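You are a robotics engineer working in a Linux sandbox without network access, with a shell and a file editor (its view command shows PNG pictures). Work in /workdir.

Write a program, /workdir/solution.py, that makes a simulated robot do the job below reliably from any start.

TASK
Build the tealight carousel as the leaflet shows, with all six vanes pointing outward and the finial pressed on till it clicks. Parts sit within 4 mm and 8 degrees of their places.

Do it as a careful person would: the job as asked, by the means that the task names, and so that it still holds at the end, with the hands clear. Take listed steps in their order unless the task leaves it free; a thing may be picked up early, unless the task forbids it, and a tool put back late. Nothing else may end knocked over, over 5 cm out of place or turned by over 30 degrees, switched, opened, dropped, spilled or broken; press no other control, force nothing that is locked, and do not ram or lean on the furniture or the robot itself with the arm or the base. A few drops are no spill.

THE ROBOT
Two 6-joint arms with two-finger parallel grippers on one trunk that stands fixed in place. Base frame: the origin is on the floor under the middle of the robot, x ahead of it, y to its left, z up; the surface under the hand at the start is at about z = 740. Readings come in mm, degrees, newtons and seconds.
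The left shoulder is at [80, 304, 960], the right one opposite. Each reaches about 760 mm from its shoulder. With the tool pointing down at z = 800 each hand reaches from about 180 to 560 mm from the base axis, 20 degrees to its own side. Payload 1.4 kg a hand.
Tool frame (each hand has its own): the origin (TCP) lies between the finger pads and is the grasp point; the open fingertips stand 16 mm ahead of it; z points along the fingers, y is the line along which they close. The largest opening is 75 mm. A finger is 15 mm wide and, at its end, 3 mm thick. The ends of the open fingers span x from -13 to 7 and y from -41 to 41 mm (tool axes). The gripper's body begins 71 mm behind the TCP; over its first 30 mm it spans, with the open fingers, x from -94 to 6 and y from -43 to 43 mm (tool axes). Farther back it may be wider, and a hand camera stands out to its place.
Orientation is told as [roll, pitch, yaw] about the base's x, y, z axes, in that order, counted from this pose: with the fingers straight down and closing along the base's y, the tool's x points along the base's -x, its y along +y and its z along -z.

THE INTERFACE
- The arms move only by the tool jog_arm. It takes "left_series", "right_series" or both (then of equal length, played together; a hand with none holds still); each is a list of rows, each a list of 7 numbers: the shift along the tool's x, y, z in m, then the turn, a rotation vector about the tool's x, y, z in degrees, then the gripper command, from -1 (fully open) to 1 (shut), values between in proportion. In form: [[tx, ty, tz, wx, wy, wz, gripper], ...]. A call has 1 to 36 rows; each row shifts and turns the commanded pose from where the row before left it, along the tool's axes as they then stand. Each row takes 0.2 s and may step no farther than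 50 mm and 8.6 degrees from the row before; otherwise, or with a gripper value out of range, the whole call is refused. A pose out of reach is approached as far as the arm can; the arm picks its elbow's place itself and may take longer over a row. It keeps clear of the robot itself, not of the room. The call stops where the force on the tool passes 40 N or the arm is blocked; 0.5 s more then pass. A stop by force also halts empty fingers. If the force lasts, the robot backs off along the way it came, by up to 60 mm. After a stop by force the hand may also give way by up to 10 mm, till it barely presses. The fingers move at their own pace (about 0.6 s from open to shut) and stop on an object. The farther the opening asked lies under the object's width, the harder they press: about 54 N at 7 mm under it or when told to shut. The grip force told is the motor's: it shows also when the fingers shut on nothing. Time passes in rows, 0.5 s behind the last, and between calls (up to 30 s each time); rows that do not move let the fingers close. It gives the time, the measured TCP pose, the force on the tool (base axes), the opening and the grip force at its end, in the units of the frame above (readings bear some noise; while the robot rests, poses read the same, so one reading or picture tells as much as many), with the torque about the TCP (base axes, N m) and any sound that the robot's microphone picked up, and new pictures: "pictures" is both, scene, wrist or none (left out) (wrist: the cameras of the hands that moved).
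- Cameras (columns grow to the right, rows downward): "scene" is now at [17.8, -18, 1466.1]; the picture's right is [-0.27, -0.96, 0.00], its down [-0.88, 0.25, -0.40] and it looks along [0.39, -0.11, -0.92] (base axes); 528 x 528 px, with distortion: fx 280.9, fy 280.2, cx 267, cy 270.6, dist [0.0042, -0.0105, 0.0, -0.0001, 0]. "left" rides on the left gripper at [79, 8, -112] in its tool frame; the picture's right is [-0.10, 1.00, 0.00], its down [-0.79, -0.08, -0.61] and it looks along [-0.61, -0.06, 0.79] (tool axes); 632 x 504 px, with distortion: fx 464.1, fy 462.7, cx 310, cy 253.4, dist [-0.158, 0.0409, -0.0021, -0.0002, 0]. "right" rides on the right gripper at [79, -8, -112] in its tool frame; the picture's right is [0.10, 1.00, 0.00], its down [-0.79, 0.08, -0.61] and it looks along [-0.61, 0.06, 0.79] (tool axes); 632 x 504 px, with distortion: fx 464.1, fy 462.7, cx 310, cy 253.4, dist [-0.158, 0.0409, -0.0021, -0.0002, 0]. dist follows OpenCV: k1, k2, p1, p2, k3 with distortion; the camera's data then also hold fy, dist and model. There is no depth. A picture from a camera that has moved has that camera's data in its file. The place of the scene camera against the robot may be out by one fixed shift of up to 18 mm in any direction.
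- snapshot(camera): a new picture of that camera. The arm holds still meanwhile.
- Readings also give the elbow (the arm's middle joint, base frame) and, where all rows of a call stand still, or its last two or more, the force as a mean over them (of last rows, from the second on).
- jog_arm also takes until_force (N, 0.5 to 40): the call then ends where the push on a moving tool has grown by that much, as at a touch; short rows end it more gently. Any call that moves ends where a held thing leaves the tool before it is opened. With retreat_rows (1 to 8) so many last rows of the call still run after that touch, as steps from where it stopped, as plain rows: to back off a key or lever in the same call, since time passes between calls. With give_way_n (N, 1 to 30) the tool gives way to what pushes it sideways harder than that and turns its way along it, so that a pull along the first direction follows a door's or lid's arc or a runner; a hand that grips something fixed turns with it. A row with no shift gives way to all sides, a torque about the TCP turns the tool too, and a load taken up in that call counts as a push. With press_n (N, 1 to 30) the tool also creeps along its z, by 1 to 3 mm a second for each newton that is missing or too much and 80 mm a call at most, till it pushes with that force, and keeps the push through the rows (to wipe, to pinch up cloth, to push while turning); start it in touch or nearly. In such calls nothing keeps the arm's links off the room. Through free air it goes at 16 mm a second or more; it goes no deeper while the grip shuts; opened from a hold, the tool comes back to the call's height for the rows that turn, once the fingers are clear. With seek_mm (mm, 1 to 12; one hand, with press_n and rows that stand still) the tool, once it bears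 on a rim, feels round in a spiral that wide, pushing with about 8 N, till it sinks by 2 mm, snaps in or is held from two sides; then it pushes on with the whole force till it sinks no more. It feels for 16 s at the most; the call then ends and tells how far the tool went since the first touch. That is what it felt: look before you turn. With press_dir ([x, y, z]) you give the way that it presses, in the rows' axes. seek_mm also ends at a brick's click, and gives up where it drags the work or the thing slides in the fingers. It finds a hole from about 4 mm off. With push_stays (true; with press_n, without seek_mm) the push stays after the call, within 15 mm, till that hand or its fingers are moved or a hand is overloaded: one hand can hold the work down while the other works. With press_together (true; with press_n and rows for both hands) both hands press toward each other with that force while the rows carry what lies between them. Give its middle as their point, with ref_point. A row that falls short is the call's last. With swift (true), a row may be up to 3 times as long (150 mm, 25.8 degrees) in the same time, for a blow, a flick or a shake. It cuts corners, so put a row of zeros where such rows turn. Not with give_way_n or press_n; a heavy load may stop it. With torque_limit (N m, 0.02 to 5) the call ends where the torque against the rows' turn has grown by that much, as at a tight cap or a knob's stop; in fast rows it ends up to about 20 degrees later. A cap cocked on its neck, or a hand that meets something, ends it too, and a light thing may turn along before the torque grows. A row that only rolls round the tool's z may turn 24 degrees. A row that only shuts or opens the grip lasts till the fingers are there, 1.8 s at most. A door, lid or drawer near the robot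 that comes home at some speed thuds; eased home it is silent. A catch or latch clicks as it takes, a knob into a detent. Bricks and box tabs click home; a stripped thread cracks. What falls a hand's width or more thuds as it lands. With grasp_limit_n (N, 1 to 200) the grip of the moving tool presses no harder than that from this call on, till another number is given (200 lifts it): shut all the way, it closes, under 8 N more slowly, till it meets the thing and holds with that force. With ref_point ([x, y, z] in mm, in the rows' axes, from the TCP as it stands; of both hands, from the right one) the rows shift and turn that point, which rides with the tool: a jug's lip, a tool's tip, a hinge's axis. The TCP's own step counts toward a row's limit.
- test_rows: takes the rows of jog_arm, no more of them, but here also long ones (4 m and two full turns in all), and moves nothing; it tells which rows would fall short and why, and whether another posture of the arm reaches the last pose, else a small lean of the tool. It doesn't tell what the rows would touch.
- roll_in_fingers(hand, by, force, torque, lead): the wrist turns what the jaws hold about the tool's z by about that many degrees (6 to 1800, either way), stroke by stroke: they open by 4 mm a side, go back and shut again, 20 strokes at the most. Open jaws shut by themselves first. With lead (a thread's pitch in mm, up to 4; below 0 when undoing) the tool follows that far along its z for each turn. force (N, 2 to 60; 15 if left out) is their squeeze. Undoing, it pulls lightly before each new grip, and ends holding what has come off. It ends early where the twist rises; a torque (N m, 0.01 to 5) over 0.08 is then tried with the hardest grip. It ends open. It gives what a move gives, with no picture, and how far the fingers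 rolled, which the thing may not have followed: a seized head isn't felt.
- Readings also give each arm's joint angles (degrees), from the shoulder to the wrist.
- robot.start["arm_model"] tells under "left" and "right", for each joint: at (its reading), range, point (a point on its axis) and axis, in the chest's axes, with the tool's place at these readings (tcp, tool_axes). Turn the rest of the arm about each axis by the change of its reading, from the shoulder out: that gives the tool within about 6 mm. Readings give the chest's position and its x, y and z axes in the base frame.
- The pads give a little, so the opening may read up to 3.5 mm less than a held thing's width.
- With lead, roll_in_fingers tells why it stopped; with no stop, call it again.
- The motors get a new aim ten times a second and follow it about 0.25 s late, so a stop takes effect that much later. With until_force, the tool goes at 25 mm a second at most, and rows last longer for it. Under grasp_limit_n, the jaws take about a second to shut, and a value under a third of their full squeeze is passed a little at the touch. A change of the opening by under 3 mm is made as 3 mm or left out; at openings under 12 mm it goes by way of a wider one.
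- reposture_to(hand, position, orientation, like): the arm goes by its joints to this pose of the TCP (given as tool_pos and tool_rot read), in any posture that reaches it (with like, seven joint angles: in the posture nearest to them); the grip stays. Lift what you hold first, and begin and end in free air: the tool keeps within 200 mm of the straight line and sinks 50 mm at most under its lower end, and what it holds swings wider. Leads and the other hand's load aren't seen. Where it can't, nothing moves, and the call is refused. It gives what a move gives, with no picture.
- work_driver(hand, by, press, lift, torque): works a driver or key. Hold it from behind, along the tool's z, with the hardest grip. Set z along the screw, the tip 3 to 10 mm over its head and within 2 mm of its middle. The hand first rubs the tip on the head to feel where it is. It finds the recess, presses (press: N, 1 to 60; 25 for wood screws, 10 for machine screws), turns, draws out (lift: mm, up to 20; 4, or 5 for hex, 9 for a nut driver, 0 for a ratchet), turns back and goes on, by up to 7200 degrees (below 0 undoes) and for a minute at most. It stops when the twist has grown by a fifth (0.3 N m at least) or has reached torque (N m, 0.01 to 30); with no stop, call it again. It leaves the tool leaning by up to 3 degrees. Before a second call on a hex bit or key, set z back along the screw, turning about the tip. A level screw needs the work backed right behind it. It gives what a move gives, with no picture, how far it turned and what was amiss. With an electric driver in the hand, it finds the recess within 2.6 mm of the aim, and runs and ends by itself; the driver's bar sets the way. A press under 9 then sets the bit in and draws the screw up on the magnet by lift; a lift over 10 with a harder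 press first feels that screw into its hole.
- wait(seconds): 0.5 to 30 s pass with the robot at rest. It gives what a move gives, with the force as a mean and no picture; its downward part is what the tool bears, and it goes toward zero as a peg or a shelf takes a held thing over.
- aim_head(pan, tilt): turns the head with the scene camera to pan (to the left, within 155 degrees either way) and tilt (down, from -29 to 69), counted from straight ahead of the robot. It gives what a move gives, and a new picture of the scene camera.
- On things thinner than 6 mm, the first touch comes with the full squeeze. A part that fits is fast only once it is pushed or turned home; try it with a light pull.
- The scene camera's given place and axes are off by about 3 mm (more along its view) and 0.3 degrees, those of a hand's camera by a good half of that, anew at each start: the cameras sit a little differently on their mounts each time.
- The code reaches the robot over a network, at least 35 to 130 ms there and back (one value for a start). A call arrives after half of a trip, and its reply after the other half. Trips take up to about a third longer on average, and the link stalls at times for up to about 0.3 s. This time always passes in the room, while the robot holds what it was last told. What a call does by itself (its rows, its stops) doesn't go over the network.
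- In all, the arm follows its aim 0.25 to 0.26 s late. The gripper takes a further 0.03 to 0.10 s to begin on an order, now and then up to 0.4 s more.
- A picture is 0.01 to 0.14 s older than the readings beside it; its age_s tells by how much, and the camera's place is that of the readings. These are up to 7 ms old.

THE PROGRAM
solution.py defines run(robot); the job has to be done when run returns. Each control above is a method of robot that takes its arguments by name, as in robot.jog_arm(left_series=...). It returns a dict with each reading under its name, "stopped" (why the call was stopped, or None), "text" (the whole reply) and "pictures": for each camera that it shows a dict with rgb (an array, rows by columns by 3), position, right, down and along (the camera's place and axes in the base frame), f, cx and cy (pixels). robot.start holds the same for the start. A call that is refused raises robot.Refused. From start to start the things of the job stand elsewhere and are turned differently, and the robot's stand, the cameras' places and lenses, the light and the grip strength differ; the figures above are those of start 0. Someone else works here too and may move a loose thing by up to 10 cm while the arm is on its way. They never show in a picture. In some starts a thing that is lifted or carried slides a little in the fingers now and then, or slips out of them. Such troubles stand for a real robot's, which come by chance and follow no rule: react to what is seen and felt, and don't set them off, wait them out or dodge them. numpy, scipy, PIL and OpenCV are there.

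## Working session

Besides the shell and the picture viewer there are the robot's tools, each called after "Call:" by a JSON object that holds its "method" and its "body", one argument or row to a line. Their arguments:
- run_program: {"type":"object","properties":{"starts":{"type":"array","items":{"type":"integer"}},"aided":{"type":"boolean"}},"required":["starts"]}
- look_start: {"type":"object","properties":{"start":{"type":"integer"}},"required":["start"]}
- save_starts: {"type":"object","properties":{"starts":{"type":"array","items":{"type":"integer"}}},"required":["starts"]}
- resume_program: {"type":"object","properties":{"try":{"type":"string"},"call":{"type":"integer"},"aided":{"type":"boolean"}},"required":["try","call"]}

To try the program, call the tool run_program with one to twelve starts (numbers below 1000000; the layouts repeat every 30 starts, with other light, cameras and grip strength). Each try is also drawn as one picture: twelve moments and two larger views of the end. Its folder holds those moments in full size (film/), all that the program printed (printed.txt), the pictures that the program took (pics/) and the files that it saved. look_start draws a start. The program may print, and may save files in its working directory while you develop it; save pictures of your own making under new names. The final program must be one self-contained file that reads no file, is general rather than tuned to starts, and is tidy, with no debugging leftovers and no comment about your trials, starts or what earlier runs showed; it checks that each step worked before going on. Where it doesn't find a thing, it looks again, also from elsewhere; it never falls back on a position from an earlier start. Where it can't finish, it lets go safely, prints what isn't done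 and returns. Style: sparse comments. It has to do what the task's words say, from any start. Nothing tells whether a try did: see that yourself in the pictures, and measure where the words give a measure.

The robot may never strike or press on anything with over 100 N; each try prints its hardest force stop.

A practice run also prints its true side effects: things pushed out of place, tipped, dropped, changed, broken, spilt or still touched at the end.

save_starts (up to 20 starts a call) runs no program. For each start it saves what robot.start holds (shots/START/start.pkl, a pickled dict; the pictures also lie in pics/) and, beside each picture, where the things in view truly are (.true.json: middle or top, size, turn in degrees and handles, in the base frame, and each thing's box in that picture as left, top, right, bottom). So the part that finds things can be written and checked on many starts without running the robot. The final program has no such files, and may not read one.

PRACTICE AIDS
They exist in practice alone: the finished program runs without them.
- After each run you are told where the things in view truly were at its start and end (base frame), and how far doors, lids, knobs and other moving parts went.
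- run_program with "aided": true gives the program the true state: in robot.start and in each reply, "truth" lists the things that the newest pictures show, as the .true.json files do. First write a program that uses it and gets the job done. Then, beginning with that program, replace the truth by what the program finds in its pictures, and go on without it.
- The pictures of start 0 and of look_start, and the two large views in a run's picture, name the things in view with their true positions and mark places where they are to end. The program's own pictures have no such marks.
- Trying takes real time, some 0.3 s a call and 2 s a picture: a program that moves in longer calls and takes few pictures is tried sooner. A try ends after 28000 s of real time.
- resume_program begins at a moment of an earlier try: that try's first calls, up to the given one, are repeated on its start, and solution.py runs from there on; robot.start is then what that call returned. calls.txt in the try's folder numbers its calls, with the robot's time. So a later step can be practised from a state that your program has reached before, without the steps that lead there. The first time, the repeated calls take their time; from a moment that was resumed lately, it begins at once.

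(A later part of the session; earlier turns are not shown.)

View /workdir/my/sheet1.png

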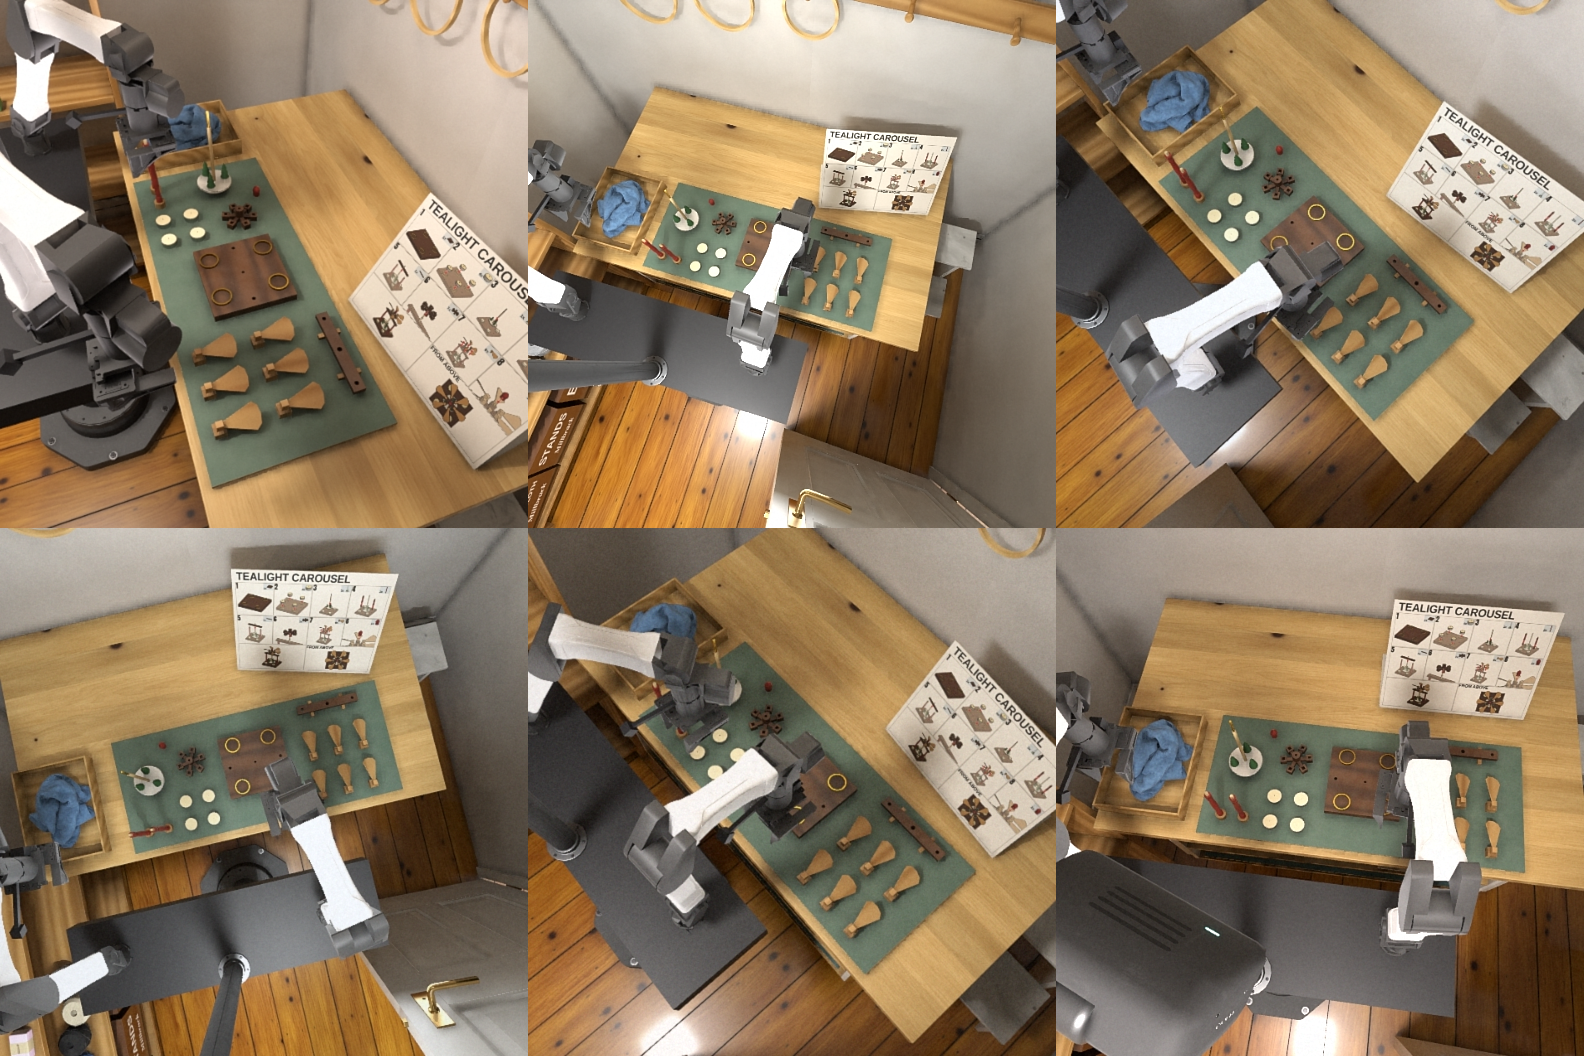

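```bash
mkdir -p /workdir/src; cd /workdir; cat > src/kin.py <<'E'
import math
import time

import cv2
import numpy as np
from scipy.optimize import least_squares
from scipy.spatial.transform import Rotation

DOWN = np.diag([-1.0, 1.0, -1.0])


def unit(v):
    v = np.asarray(v, float)
    return v / np.linalg.norm(v)


def rot(vec):
    return cv2.Rodrigues(np.asarray(vec, float))[0]


def rotvec(R):
    return Rotation.from_matrix(R).as_rotvec()


def rx(deg):
    return rot([math.radians(deg), 0, 0])


def ry(deg):
    return rot([0, math.radians(deg), 0])


def rz(deg):
    return rot([0, 0, math.radians(deg)])


def pose(R=None, p=(0, 0, 0)):
    T = np.eye(4)
    if R is not None:
        T[:3, :3] = R
    T[:3, 3] = p
    return T


def inv(T):
    return pose(T[:3, :3].T, -T[:3, :3].T @ T[:3, 3])


def apply(T, pts):
    return np.asarray(pts, float) @ T[:3, :3].T + T[:3, 3]


def read_pose(reply, side):
    roll, pitch, yaw = reply[side + "_tool_rot"]
    return pose(rz(yaw) @ ry(pitch) @ rx(roll) @ DOWN, reply[side + "_tool_pos"])


class Chain:
    """Kinematics of one arm in the base frame; angles in degrees."""

    JOINTS = [0, 1, 3, 4, 5, 6]

    def __init__(self, start, side):
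        m = start["arm_model"][side]
        chest = np.array(start["chest position"], float)
        self.q0 = np.array(m["at"], float)[self.JOINTS]
        self.lo, self.hi = np.array(m["range"], float)[self.JOINTS].T
        self.points = np.array(m["point"], float)[self.JOINTS] + chest
        self.axes = np.array([unit(m["axis"][j]) for j in self.JOINTS])
        u, _, vt = np.linalg.svd(np.array(m["tool_axes"], float).T)
        self.home = pose(u @ vt, np.array(m["tcp"], float) + chest)

    def frames(self, q):
        T = np.eye(4)
        points, axes = [], []
        for a, p, d in zip(self.axes, self.points, np.radians(q - self.q0)):
            points.append(T[:3, :3] @ p + T[:3, 3])
            axes.append(T[:3, :3] @ a)
            R = rot(a * d)
            T = T @ pose(R, p - R @ p)
        return T @ self.home, np.array(points), np.array(axes)

    def fk(self, q):
        return self.frames(np.asarray(q, float))[0]

    def jacobian(self, q):
        T, points, axes = self.frames(np.asarray(q, float))
        return T, np.vstack([np.cross(axes, T[:3, 3] - points).T, axes.T])

    def ik(self, goal, q=None):
        """Joint angles for a tool pose, or None where it is out of reach."""
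        q = np.array(self.q0 if q is None else q, float)
        weight = np.array([1, 1, 1, 200, 200, 200.0])
        for _ in range(40):
            T, J = self.jacobian(q)
            e = np.r_[goal[:3, 3] - T[:3, 3], rotvec(goal[:3, :3] @ T[:3, :3].T)] * weight
            if np.linalg.norm(e) < 0.02:
                return q
            J = J * weight[:, None]
            step = np.degrees(np.linalg.solve(J.T @ J + 20 * np.eye(6), J.T @ e))
            q = np.clip(q + step * min(1, 25 / np.abs(step).max()), self.lo, self.hi)
        return None

    def margin(self, q):
        return -1.0 if q is None else float(min((q - self.lo).min(), (self.hi - q).min()))
E
cat > my/reach.py <<'E'
import sys,pickle; sys.path.insert(0,'src')
from kin import *
d=pickle.load(open('shots/0/start.pkl','rb'))
c=Chain(d,'right')
np.set_printoptions(precision=1,suppress=True,linewidth=200)
print(c.frames(np.array([0,0,90,0,90,0.]))) 
print('min pitch forward (margin>4, elbow margin>15); rows z, cols r')
rs=[250,300,350,400,450,500,550,600,650,700,750]
print('    ',rs)
for z in [760,800,850,900,950,980,1000,1020,1050,1080,1100]:
    row=[]
    for r in rs:
        ok=[]
        for p in range(-30,95,5):
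            q=c.ik(pose(ry(-p)@DOWN,[60+r,-300,z]),[0,20,90,60,90,0])
            if q is not None and c.margin(q)>4 : ok.append((p,q))
        row.append(f'{ok[0][0]}..{ok[-1][0]}({ok[0][1][2]:.0f})' if ok else '-')
    print(z,' '.join(f'{x:>12}' for x in row))
E
python3 my/reach.py
```

```text
(array([[   0. ,   -0. ,    1. ,  565.4],
       [   0. ,    1. ,    0. , -300.1],
       [  -1. ,    0. ,    0. , 1240.1],
       [   0. ,    0. ,    0. ,    1. ]]), array([[  60.1, -300.1,  919.1],
       [  80.1, -300.1,  960. ],
       [  80.1, -300.1, 1224. ],
       [ 325. , -300.1, 1284. ],
       [ 399. , -300.1, 1323.5],
       [ 434.3, -300.1, 1284. ]]), array([[ 0.,  0.,  1.],
       [ 0.,  1.,  0.],
       [ 0.,  1., -0.],
       [ 0.,  1.,  0.],
       [ 0., -0., -1.],
       [ 1., -0.,  0.]]))
min pitch forward (margin>4, elbow margin>15); rows z, cols r
     [250, 300, 350, 400, 450, 500, 550, 600, 650, 700, 750]
760  -30..40(96)  -30..55(78)  -25..60(62)  -15..65(54)   -5..70(46)    5..75(38)   15..80(28)   30..90(44)   40..90(33)   55..90(33)   80..90(24)
800  -30..40(96)  -30..55(77)  -25..65(61)  -15..70(52)   -5..75(42)    5..80(32)   20..85(46)   30..90(40)   40..90(29)   55..90(34)   75..90(28)
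850  -30..50(94)  -25..60(81)  -20..70(66)  -10..75(57)    0..80(49)   10..85(43)   20..90(36)   30..90(28)   45..90(43)   55..90(28)   75..90(33)
900  -25..60(93)  -20..65(81)  -10..80(73)   -5..80(58)    5..85(52)   15..90(46)   25..90(42)   35..90(38)   45..90(30)   60..90(39)   75..90(30)
950  -15..70(94)  -10..75(83)   -5..85(70)    0..90(55)   10..90(50)   20..90(46)   30..90(43)   40..90(41)   50..90(36)   60..90(20)   80..90(36)
980   -5..80(96)   -5..80(81)    0..90(70)    5..90(56)   15..90(52)   20..90(31)   30..90(27)   40..90(23)   55..90(45)   65..90(35)   80..90(29)
1000    0..85(95)    0..85(82)    5..90(71)   10..90(59)   15..90(44)   25..90(41)   35..90(41)   45..90(40)   55..90(37)   65..90(25)   85..90(37)
1020    5..90(94)    5..90(82)   10..90(72)   15..90(62)   20..90(49)   25..90(27)   35..90(27)   45..90(28)   55..90(23)   70..90(39)   85..90(32)
1050   10..90(90)   10..90(78)   15..90(70)   20..90(61)   25..90(49)   30..90(31)   40..90(33)   50..90(35)   60..90(34)   70..90(20)   90..90(35)
1080   20..90(90)   20..90(80)   20..90(67)   25..90(58)   30..90(48)   35..90(32)   45..90(37)   55..90(40)   65..90(39)   75..90(30)            -
1100   25..90(88)   20..90(73)   25..90(67)   25..90(48)   30..90(34)   40..90(40)   50..90(45)   55..90(22)   65..90(23)   80..90(39)            -
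```

```bash
cd /workdir; cat > my/build.sh <<'E'
#!/bin/bash
# usage: build.sh file...   -> solution.py
cd /workdir; out=""; for f in "$@"; do cat $f; echo; echo; done > solution.py; python3 -c "import ast;ast.parse(open('/workdir/solution.py').read())"
E
chmod +x my/build.sh
cat > my/explore1.py <<'E'
import pickle, os
def look_at(cam_pos, target, up=(0,0,1), yaw=None):
    pass

def run(robot):
    st = robot.start
    print(os.getcwd(), os.path.exists('/workdir/src/kin.py'))
    print(st['truth'])
    ch = {s: Chain(st, s) for s in ('left', 'right')}
    last = {'r': st}
    log = []
    def call(**k):
        r = robot.jog_arm(**k); last['r'] = r
        return r
    def go(side, goal, grip=-1, pics='none'):
        T = read_pose(last['r'], side)
        d = goal[:3,3]-T[:3,3]; w = rotvec(T[:3,:3].T @ goal[:3,:3])
        n = int(max(1, np.ceil(np.linalg.norm(d)/35), np.ceil(np.degrees(np.linalg.norm(w))/7)))
        rows=[]; R=T[:3,:3]
        for i in range(n):
            rows.append(list(R.T@d/n/1000)+list(np.degrees(w)/n)+[grip]); R=R@rot(w/n)
        rows.append([0]*6+[grip])
        r = call(**{side+'_series': rows, 'pictures': pics})
        T2 = read_pose(r, side)
        q = np.array(r[side+'_joint angles'])[Chain.JOINTS]
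        F = ch[side].fk(q)
        print('go', side, np.round(goal[:3,3]), 'err', np.round(T2[:3,3]-goal[:3,3],1), np.round(np.degrees(rotvec(T2[:3,:3]@goal[:3,:3].T)),1), 'fk', np.round(F[:3,3]-T2[:3,3],1), np.round(np.degrees(rotvec(F[:3,:3]@T2[:3,:3].T)),1), 'F', r[side+'_wrist_force'], r['stopped'], 't', r['time'])
        return r
    def view(side, p, pitch, yaw=0, roll=0, name=''):
        G = pose(rz(yaw)@ry(-pitch)@DOWN@rz(roll), p)
        if ch[side].ik(G) is None: print('no ik', name); return
        go(side, G)
        r = go(side, G, pics='wrist')
        log.append((name, side, {k:v for k,v in r.items()}))
        return r
    for i in range(3):
        r = call(right_series=[[0]*6+[-1]]); print(r['right_tool_pos'], r['right_tool_rot'], r['time'])
    print(r['text'])
    view('right', [450,-420,1000], 35, 0, name='leaf0')
    view('right', [620,-350,1000], 45, 0, name='leaf1')
    view('right', [620,-480,1000], 45, 0, name='leaf2')
    view('right', [600,-350,920], 40, 0, name='leaf3')
    view('right', [600,-480,920], 40, 0, name='leaf4')
    view('right', [500,-420,900], 20, 0, name='beam')
    view('right', [360,-390,900], 0, 0, name='vane')
    view('right', [330,-390,830], 0, 0, name='vane')
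    view('right', [370,-390,830], -15, 0, name='vane')
    view('right', [370,-330,830], 0, -60, name='vane')
    view('right', [400,-200,900], 0, 0, name='base')
    view('right', [430,-200,830], 0, 0, name='base')
    view('right', [470,-50,850], 15, 40, name='hub')
    view('right', [490,-30,825], 15, 40, name='hub')
    view('right', [330,-30,810], 0, 30, name='tea')
    view('right', [330,-200,950], 0, 0, name='home')
    view('left', [300,150,1000], 0, -20, name='posts')
    view('left', [400,200,1020], 15, -40, name='tt')
    view('left', [420,230,900], 10, -50, name='tt')
    pickle.dump(log, open('log.pkl','wb'))
E
my/build.sh src/kin.py my/explore1.py
```

```text
(no output)
```

Call:
{"method": "run_program", "body": {
  "starts": [0],
  "aided": true
}}

```text
start 0: the program ran to its end; ended at 57 s after 41 calls; force stops 0; side effects: none; picture: runs/003_start0/film.png
truly, at the start (base frame, mm): carousel base middle [479.0, -201.0, 763.0], turned -87.0 degrees; tree turntable middle [482.0, 130.0, 871.0], turned -87.0 degrees; tealight middle [330.0, -43.0, 757.0], turned -87.0 degrees; tealight middle [327.0, 28.0, 757.0], turned -87.0 degrees; tealight middle [402.0, -40.0, 757.0], turned -87.0 degrees; tealight middle [398.0, 32.0, 757.0], turned -87.0 degrees; turned post middle [328.0, 102.0, 836.0], turned -87.0 degrees; turned post middle [325.0, 161.0, 836.0], turned -87.0 degrees; top beam middle [617.0, -454.0, 765.0], turned -87.0 degrees; spoked hub middle [519.0, -4.0, 767.0], turned -77.0 degrees; fan vane middle [375.0, -387.0, 769.0], turned 3.0 degrees; fan vane middle [379.0, -467.0, 769.0], turned 3.0 degrees; fan vane middle [383.0, -546.0, 769.0], turned 3.0 degrees; fan vane middle [499.0, -380.0,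 769.0], turned 3.0 degrees; fan vane middle [504.0, -460.0, 769.0], turned 3.0 degrees; fan vane middle [508.0, -540.0, 769.0], turned 3.0 degrees
truly, at the end (base frame, mm): carousel base middle [479.0, -201.0, 763.0], turned -87.0 degrees; tree turntable middle [482.0, 130.0, 871.0], turned -87.0 degrees; tealight middle [330.0, -43.0, 757.0], turned -87.0 degrees; tealight middle [327.0, 28.0, 757.0], turned -87.0 degrees; tealight middle [402.0, -40.0, 757.0], turned -87.0 degrees; tealight middle [398.0, 32.0, 757.0], turned -87.0 degrees; turned post middle [328.0, 102.0, 836.0], turned -87.0 degrees; turned post middle [325.0, 161.0, 836.0], turned -87.0 degrees; top beam middle [617.0, -454.0, 765.0], turned -87.0 degrees; spoked hub middle [519.0, -4.0, 767.0], turned -77.0 degrees; fan vane middle [375.0, -387.0, 769.0], turned 3.0 degrees; fan vane middle [379.0, -467.0, 769.0], turned 3.0 degrees; fan vane middle [383.0, -546.0, 769.0], turned 3.0 degrees; fan vane middle [499.0, -380.0, 769.0], turned 3.0 degrees; fan vane middle [504.0, -460.0, 769.0], turned 3.0 degrees; fan vane middle [508.0, -540.0, 769.0], turned 3.0 degrees
-330.  830.] err [ 1.  -1.6  1.1] [-0.7 -0.2 -0.2] fk [0.6 0.  0.3] [ 0.  -0.1 -0. ] F [4.2, -1.8, -1.1] None t 30.8
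go right [ 400. -200.  900.] err [1.6 3.1 7.6] [ 0.5 -2.5 -2. ] fk [ 0.3 -0.   0.2] [-0.1  0.   0.1] F [-6.2, -2.0, -1.6] None t 33.5
go right [ 400. -200.  900.] err [-0.3 -0.2 -0.1] [-0.3  0.4  0.4] fk [ 0.5 -0.1 -0. ] [ 0.  -0.1 -0. ] F [-6.7, -1.2, -1.4] None t 34.5
go right [ 430. -200.  830.] err [-8.4  1.7  0.1] [-0.6  1.7  0.6] fk [-0.2 -0.3 -0.3] [-0.  -0.  -0.1] F [-5.8, -0.7, 0.2] None t 35.9
go right [ 430. -200.  830.] err [ 1.  -1.3 -0.4] [-0.2 -0.2 -0.2] fk [ 0.5 -0.3  0.3] [ 0.1 -0.  -0. ] F [-5.3, -0.6, 0.1] None t 37.0
go right [470. -50. 850.] err [ 2.3 -4.   8.1] [ 0.6 -0.8 -1. ] fk [-0.3  0.1 -0.3] [-0.   0.   0.1] F [-5.4, -3.0, -0.2] None t 39.2
go right [470. -50. 850.] err [ 0.8 -0.1 -1.2] [ 0.1 -0.2  0.1] fk [ 0.2  0.  -0.1] [-0.  0.  0.] F [-6.7, -4.9, -0.8] None t 40.2
go right [490. -30. 825.] err [5.2 2.5 0.5] [ 0.5 -0.7  0.7] fk [ 0.3 -0.2  0.1] [ 0. -0.  0.] F [-8.1, -5.5, -0.2] None t 41.5
go right [490. -30. 825.] err [3.4 1.8 0.4] [ 0.3 -0.4  0.7] fk [-0.3  0.1 -0.5] [-0.  0.  0.] F [-2.5, -2.0, 0.3] None t 42.6
go right [330. -30. 810.] err [ -6.4   0.4 -12.5] [-0.8  2.4  1.2] fk [ 0.2 -0.4 -0.1] [-0.1  0.  -0. ] F [4.7, 4.5, -1.7] None t 44.5
go right [330. -30. 810.] err [-2.3  0.7  3.3] [ 0.1  0.2 -0.2] fk [ 0.4 -0.3  0.1] [-0.   0.  -0.1] F [4.1, 3.7, -0.9] None t 45.5
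go right [ 330. -200.  950.] err [-1.8  0.1  0.5] [ 0.4 -1.3 -0.3] fk [ 0.4 -0.3  0.2] [ 0. -0. -0.] F [2.6, 1.4, -0.8] None t 47.7
go right [ 330. -200.  950.] err [-4.7 -1.2  4. ] [ 0.1 -0.4 -0.3] fk [0.4 0.1 0.3] [ 0.1 -0.1 -0. ] F [-5.1, -1.6, -2.4] None t 48.8
go left [ 300.  150. 1000.] err [-1.6  1.9 -0.7] [-0.6 -0.3 -0.6] fk [0.1 0.  0.2] [-0. -0.  0.] F [-4.1, 3.3, -2.7] None t 51.0
go left [ 300.  150. 1000.] err [-0.1  0.3 -0.2] [-0.3  0.1  0.2] fk [ 0.2 -0.4  0.5] [-0. -0. -0.] F [-4.4, 3.8, -3.3] None t 52.0
go left [ 400.  200. 1020.] err [-7.   1.7  1.6] [2.  0.9 1.6] fk [-0.  -0.1  0.1] [ 0. -0. -0.] F [-5.6, 0.7, -3.8] None t 53.7
go left [ 400.  200. 1020.] err [-0.1 -1.5  0.9] [-0.1  0.1 -0.8] fk [-0.3 -0.4 -0. ] [ 0.   0.1 -0.1] F [-5.6, 0.9, -2.3] None t 54.7
go left [420. 230. 900.] err [10.4 -4.5  7.2] [-0.7 -1.4  0. ] fk [ 0.1 -0.6  0.6] [ 0.  -0.1  0. ] F [1.5, -1.2, 1.3] None t 56.3
go left [420. 230. 900.] err [ 0.8 -1.8 -4. ] [-0.2  0.2 -0.3] fk [-0.  -0.5  0.2] [ 0.   0.1 -0.1] F [2.2, -1.3, 2.5] None t 57.3
```

```bash
cd /workdir; ls -R runs/003_start0 | head -80; head -c 6500 runs/003_start0/printed.txt | cut -c1-400; head -20 runs/003_start0/calls.txt
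```

```text
runs/003_start0:
calls.txt
film
film.png
log.pkl
pics
printed.txt
solution.py

runs/003_start0/film:
00_0s.png
01_5s.png
02_11s.png
03_17s.png
04_22s.png
05_27s.png
06_33s.png
07_39s.png
08_44s.png
09_51s.png
10_56s.png
11_57s.png

runs/003_start0/pics:
000_left.json
000_left.png
000_right.json
000_right.png
000_scene.json
000_scene.png
005_right.json
005_right.png
008_right.json
008_right.png
010_right.json
010_right.png
013_right.json
013_right.png
015_right.json
015_right.png
018_right.json
018_right.png
020_right.json
020_right.png
023_right.json
023_right.png
025_right.json
025_right.png
028_right.json
028_right.png
031_right.json
031_right.png
033_right.json
033_right.png
036_right.json
036_right.png
038_right.json
038_right.png
041_right.json
041_right.png
043_right.json
043_right.png
046_left.json
046_left.png
048_left.json
048_left.png
051_left.json
051_left.png
/workdir/runs/003_start0 True
[{'name': 'carousel base', 'centre': [479.0, -201.0, 763.0], 'size': [200.0, 190.0, 28.0], 'yaw': -87.0, 'tilt': 0, 'foot_top_z': [749.0, 777.0]}, {'name': 'tree turntable', 'centre': [482.0, 130.0, 871.0], 'size': [92.0, 92.0, 238.0], 'yaw': -87.0, 'tilt': 0, 'foot_top_z': [752.0, 990.0]}, {'name': 'tealight', 'centre': [330.0, -43.0, 757.0], 'size': [38.0, 38.0, 16.0], 'yaw': -87.0, 'tilt': 0, '
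[273.7, -363.4, 1005.2] [0.1, -0.1, 1.3] 0.8
[273.7, -363.4, 1005.2] [0.1, -0.1, 1.3] 1.6
[273.7, -363.4, 1005.2] [0.1, -0.1, 1.3] 2.4
time: 2.4
left_tool_pos: [311.6, 364.8, 973.6]
left_tool_rot: [0.0, 1.1, 0.7]
left_wrist_force: [0.5, -0.4, -0.6]
left_mean force: [0.22, -0.21, -0.05]
left_ft_torque: [-0.03, -0.04, 0.02]
left_opening: 75.1
left_gripper_force: 0.0
left_joint angles: [-12.3, 7.6, 0.0, 98.1, 75.3, 90.3, -11.6]
left_elbow: [114.0, 312.0, 1222.1]
right_tool_pos: [273.7, -363.4, 1005.2]
right_tool_rot: [0.1, -0.1, 1.3]
right_wrist_force: [1.0, 0.2, 0.8]
right_mean force: [-0.06, -0.14, 0.25]
right_ft_torque: [-0.01, -0.01, 0.04]
right_opening: 75.1
right_gripper_force: 0.0
right_joint angles: [-13.7, -1.4, 0.0, 100.3, 81.1, 89.9, -15.0]
right_elbow: [72.8, -303.2, 1224.1]
right joints allow a turn about the tool's z of: [140.0, -110.0]
chest position: [0.1, -0.1, 960.0]
chest axes: [[1.0, 0.0, 0.0], [0.0, 1.0, 0.0], [0.0, 0.0, 1.0]]
head pan, tilt: [-15.7, 66.4]
go right [ 450. -420. 1000.] err [-9.8  1.3 -3. ] [-0.4  1.7 -0.2] fk [ 0.4 -0.1 -0.1] [-0.  -0.1 -0. ] F [-3.2, 2.0, -2.2] None t 4.5
go right [ 450. -420. 1000.] err [-0.1  0.8  0.3] [-0.1 -0.   0.3] fk [ 0.1  0.2 -0.4] [ 0.   0.  -0.1] F [-4.7, 2.0, -3.3] None t 5.5
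go right [ 620. -350. 1000.] err [ 4.6 -2.3 11.1] [ 0.4 -1.3  1. ] fk [-0.1 -0.3  0. ] [-0.1  0.  -0.1] F [-8.9, 1.4, -3.5] None t 7.5
go right [ 620. -350. 1000.] err [ 4.3 -2.2  5.9] [-0.1 -1.  -0.4] fk [-0.2 -0.4 -0. ] [-0.   0.1 -0. ] F [2.8, -0.3, 1.3] None t 8.5
go right [ 620. -480. 1000.] err [-1.8 -1.5  0. ] [-0.4 -0.4 -2.5] fk [ 0.2 -0.4  0.3] [ 0.1 -0.1 -0. ] F [-9.6, 4.2, -3.7] None t 10.1
go right [ 620. -480. 1000.] err [1.1 1.6 1.5] [ 0.1 -0.2  0.5] fk [ 0.1 -0.2  0.1] [-0.1  0.  -0.1] F [-8.3, 2.6, -2.5] None t 11.1
go right [ 600. -350.  920.] err [ -6.2   3.5 -22.8] [1.  3.4 2.6] fk [0.4 0.2 0.2] [ 0. -0. -0.] F [7.3, -0.4, -0.1] None t 13.0
go right [ 600. -350.  920.] err [-0.8 -0.4  4. ] [ 0.  -0.6  0. ] fk [ 0.3 -0.5 -0.3] [-0.1  0.  -0.1] F [4.9, -0.4, 0.4] None t 14.0
go right [ 600. -480.  920.] err [-2.9 -3.  17.5] [-0.9 -2.5 -2.7] fk [ 0.1 -0.7  0.1] [-0.  -0.  -0.1] F [-8.8, 3.6, -1.4] None t 15.6
go right [ 600. -480.  920.] err [-0.4 -0.2 -0.9] [ 0.2  0.4 -0.1] fk [-0.1  0.   0.2] [-0.1  0.   0. ] F [-9.0, 4.2, -2.4] None t 16.6
go right [ 500. -420.  900.] err [  5.5  -1.8 -12.8] [0.8 0.1 1.7] fk [ 0.1 -0.5  0.1] [-0.1 -0.  -0.1] F [6.4, -1.6, 0.2] None t 18.3
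go right [ 500. -420.  900.] err [ 0.5 -1.3  1. ] [-0.4  0.1  0.4] fk [-0.  -0.1  0.2] [0.  0.1 0. ] F [5.1, -1.9, 0.1] None t 19.3
go right [ 360. -390.  900.] err [0.6 1.5 2.5] [ 0.4 -0.3 -0.4] fk [ 0.1 -0.2  0.1] [ 0. -0. -0.] F [4.8, -2.2, -1.0] None t 21.1
go right [ 360. -390.  900.] err [-0.7  0.9  2.5] [ 0.2  0.1 -0.3] fk [ 0.3 -0.2 -0.2] [ 0.  -0.1 -0.1] F [3.6, -0.7, 0.3] None t 22.1
go right [ 330. -390.  830.] err [-6.7  5.4  4.2] [ 0.   1.1 -0.5] fk [-0.1 -0.   0.1] [-0.  0.  0.] F [2.6, 0.2, 0.0] None t 23.7
go right [ 330. -390.  830.] err [-0.8  0.2  2.8] [-0.4 -0.5  0.1] fk [ 0.4 -0.6  0. ] [-0.1  0.  -0. ] F [-2.0, 1.1, 1.3] None t 24.7
go right [ 370. -390.  830.] err [ 3.2 -5.1 -3. ] [ 0.1 -1.5  0.9] fk [-0.   0.   0.2] [-0. -0. -0.] F [-6.0, 1.1, 0.4] None t 26.1
go right [ 370. -390.  830.] err [-1.2  0.   1.4] [ 0.1  0.1 -0.1] fk [ 0.4 -0.1  0.3] [ 0.  -0.1  0. ] F [-6.8, 0.5, 0.6] None t 27.2
go right [ 370. -330.  830.] err [-3.9 -2.2 -7.5] [-0.4  2.7  0.6] fk [0.3 0.  0.1] [ 0.  -0.   0.1] F [4.3, -2.1, -0.3] None t 29.8
go right [ 370. -330.  830.] err [ 1.  -1.6  1.1] [-0.7 -0.2 -0.2] fk [0.6 0.  0.3] [ 0.  -0.1 -0. ] F [4.2, -1.8, -1.1] None t 30.8
go right [ 400. -200.  900.] err [1.6 3.1 7.6] [ 0.5 -2.5 -2. ] fk [ 0.3 -0.   0.2] [-0.1  0.   0.1] F [-6.2, -2.0, -1.6] None t 33.5
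go right [ 400. -200.  900.] err [-0.3 -0.2 -0.1] [-0.3  0.4  0.4] fk [ 0.5 -0.1 -0. ] [ 0.  -0.1 -0. ] F [-6.7, -1.2, -1.4] None t 34.5
go right [ 430. -200.  830.] err [-8.4  1.7  0.1] [-0.6  1.7  0.6] fk [-0.2 -0.3 -0.3] [-0.  -0.  -0.1] F [-5.8, -0.7, 0.2] None t 35.9
go right [ 430. -200.  830.] err [ 1.  -1.3 -0.4] [-0.2 -0.2 -0.2] fk [ 0.5 -0.3  0.3] [ 0.1 -0.  -0. ] F [-5.3, -0.6, 0.1] None t 37.0
go right [470. -50. 850.] err [ 2.3
1 0.8 s jog_arm
2 1.6 s jog_arm
3 2.4 s jog_arm
4 4.5 s jog_arm
5 5.5 s jog_arm
6 7.5 s jog_arm
7 8.5 s jog_arm
8 10.1 s jog_arm
9 11.1 s jog_arm
10 13.0 s jog_arm
11 14.0 s jog_arm
12 15.6 s jog_arm
13 16.6 s jog_arm
14 18.3 s jog_arm
15 19.3 s jog_arm
16 21.1 s jog_arm
17 22.1 s jog_arm
18 23.7 s jog_arm
19 24.7 s jog_arm
20 26.1 s jog_arm
```

```bash
cd /workdir; cat > my/sheet.py <<'E'
import sys,cv2,numpy as np,glob
# sheet.py out cols scale files...
out,cols,sc=sys.argv[1],int(sys.argv[2]),float(sys.argv[3]); fs=sys.argv[4:]
ims=[]
for f in fs:
    im=cv2.imread(f); im=cv2.resize(im,None,fx=sc,fy=sc,interpolation=cv2.INTER_CUBIC if sc>1 else cv2.INTER_AREA)
    cv2.putText(im,f.split('/')[-1][:-4],(4,14),0,0.5,(0,255,255),1); ims.append(im)
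h=max(i.shape[0] for i in ims); w=max(i.shape[1] for i in ims)
S=np.zeros((h*((len(ims)+cols-1)//cols),w*cols,3),np.uint8)
for k,i in enumerate(ims): S[k//cols*h:k//cols*h+i.shape[0],k%cols*w:k%cols*w+i.shape[1]]=i
cv2.imwrite(out,S)
E
P=runs/003_start0/pics; python3 my/sheet.py my/a.png 2 1.3 $P/008_right.png $P/010_right.png $P/013_right.png $P/015_right.png; python3 my/sheet.py my/b.png 3 1 $P/018_right.png $P/020_right.png $P/023_right.png $P/025_right.png $P/028_right.png $P/031_right.png $P/033_right.png;  P=runs/003_start0/pics; ls $P/*.png | wc -l
```

```text
22
```

View /workdir/my/a.png

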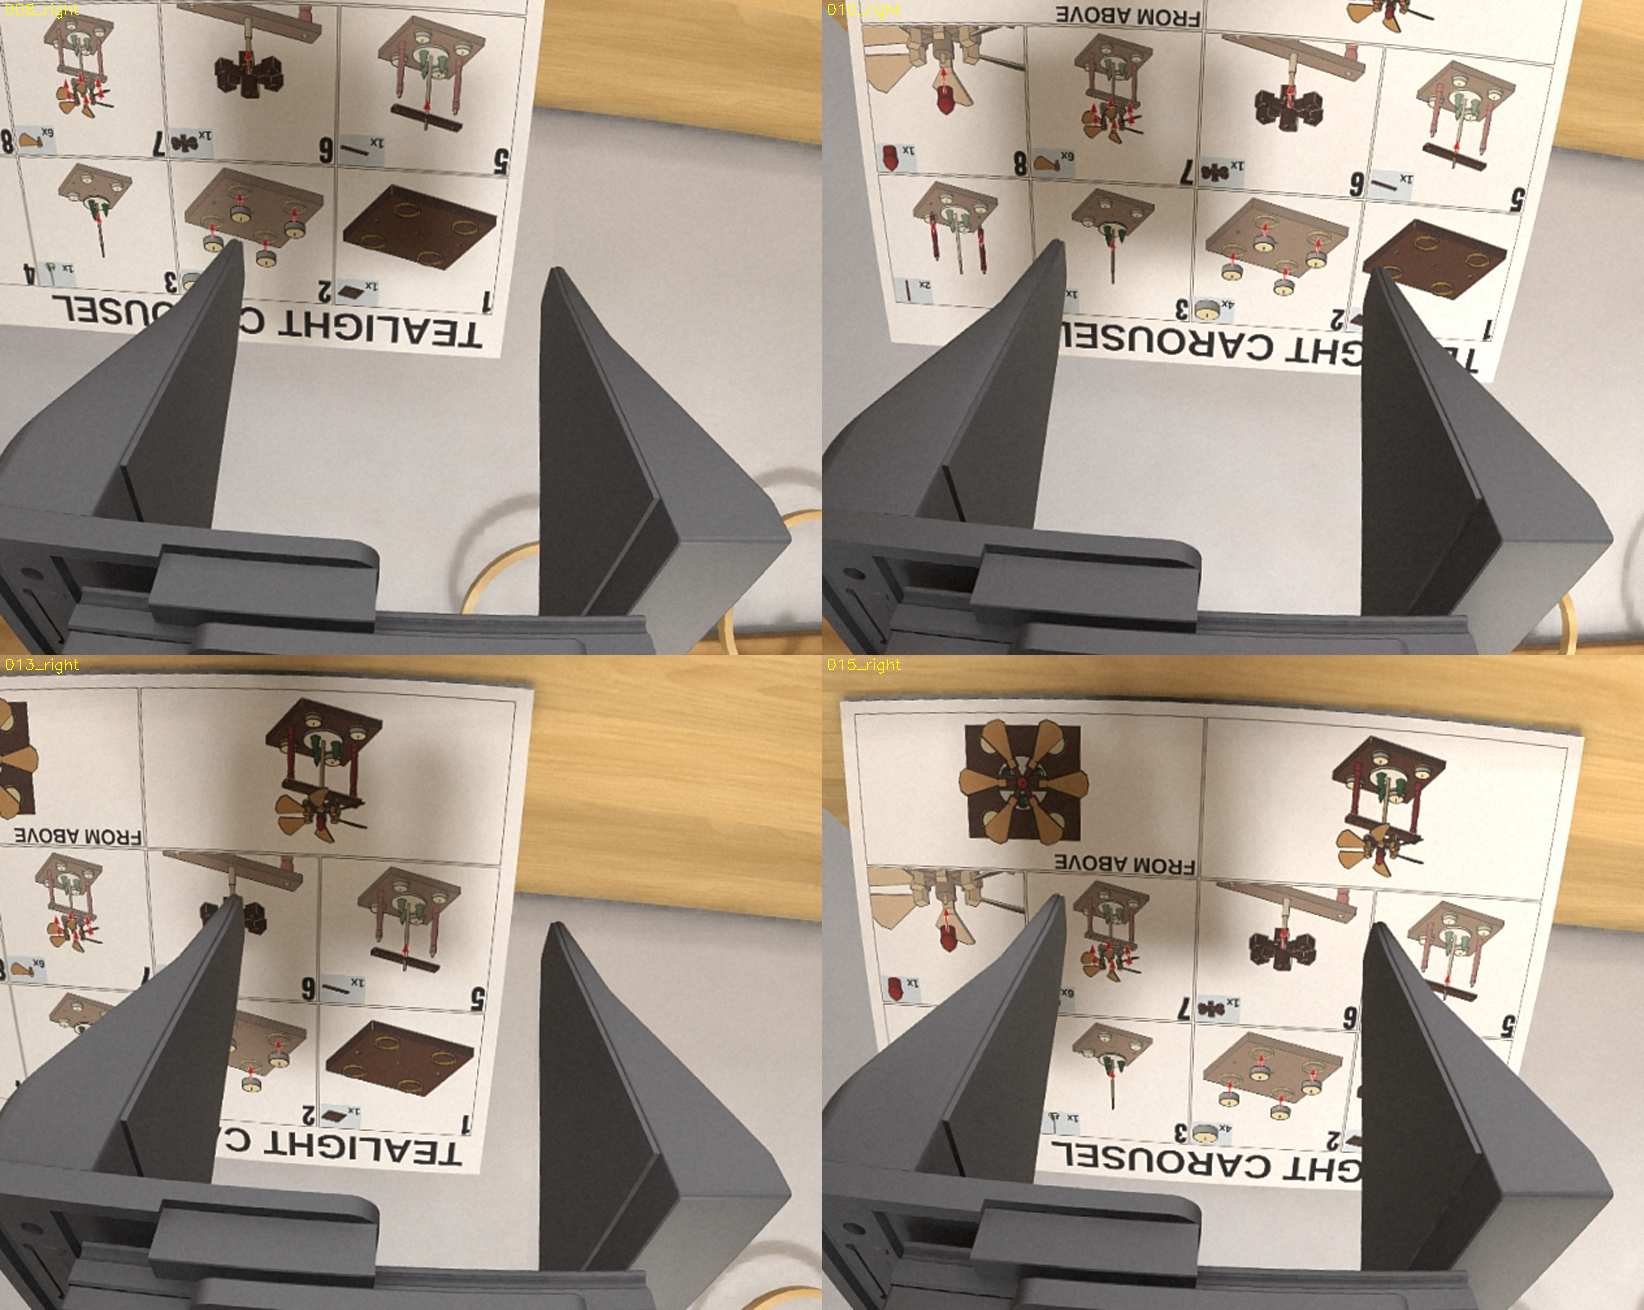

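```bash
cd /workdir; python3 -c "
import cv2,numpy as np
P='runs/003_start0/pics/'
a=cv2.imread(P+'010_right.png')[0:280,20:570][::-1,::-1]
b=cv2.imread(P+'015_right.png')[20:280,20:570][::-1,::-1]
cv2.imwrite('my/a.png',cv2.resize(np.vstack([a,b]),None,fx=3,fy=3,interpolation=cv2.INTER_CUBIC))
"
```

```text
(no output)
```

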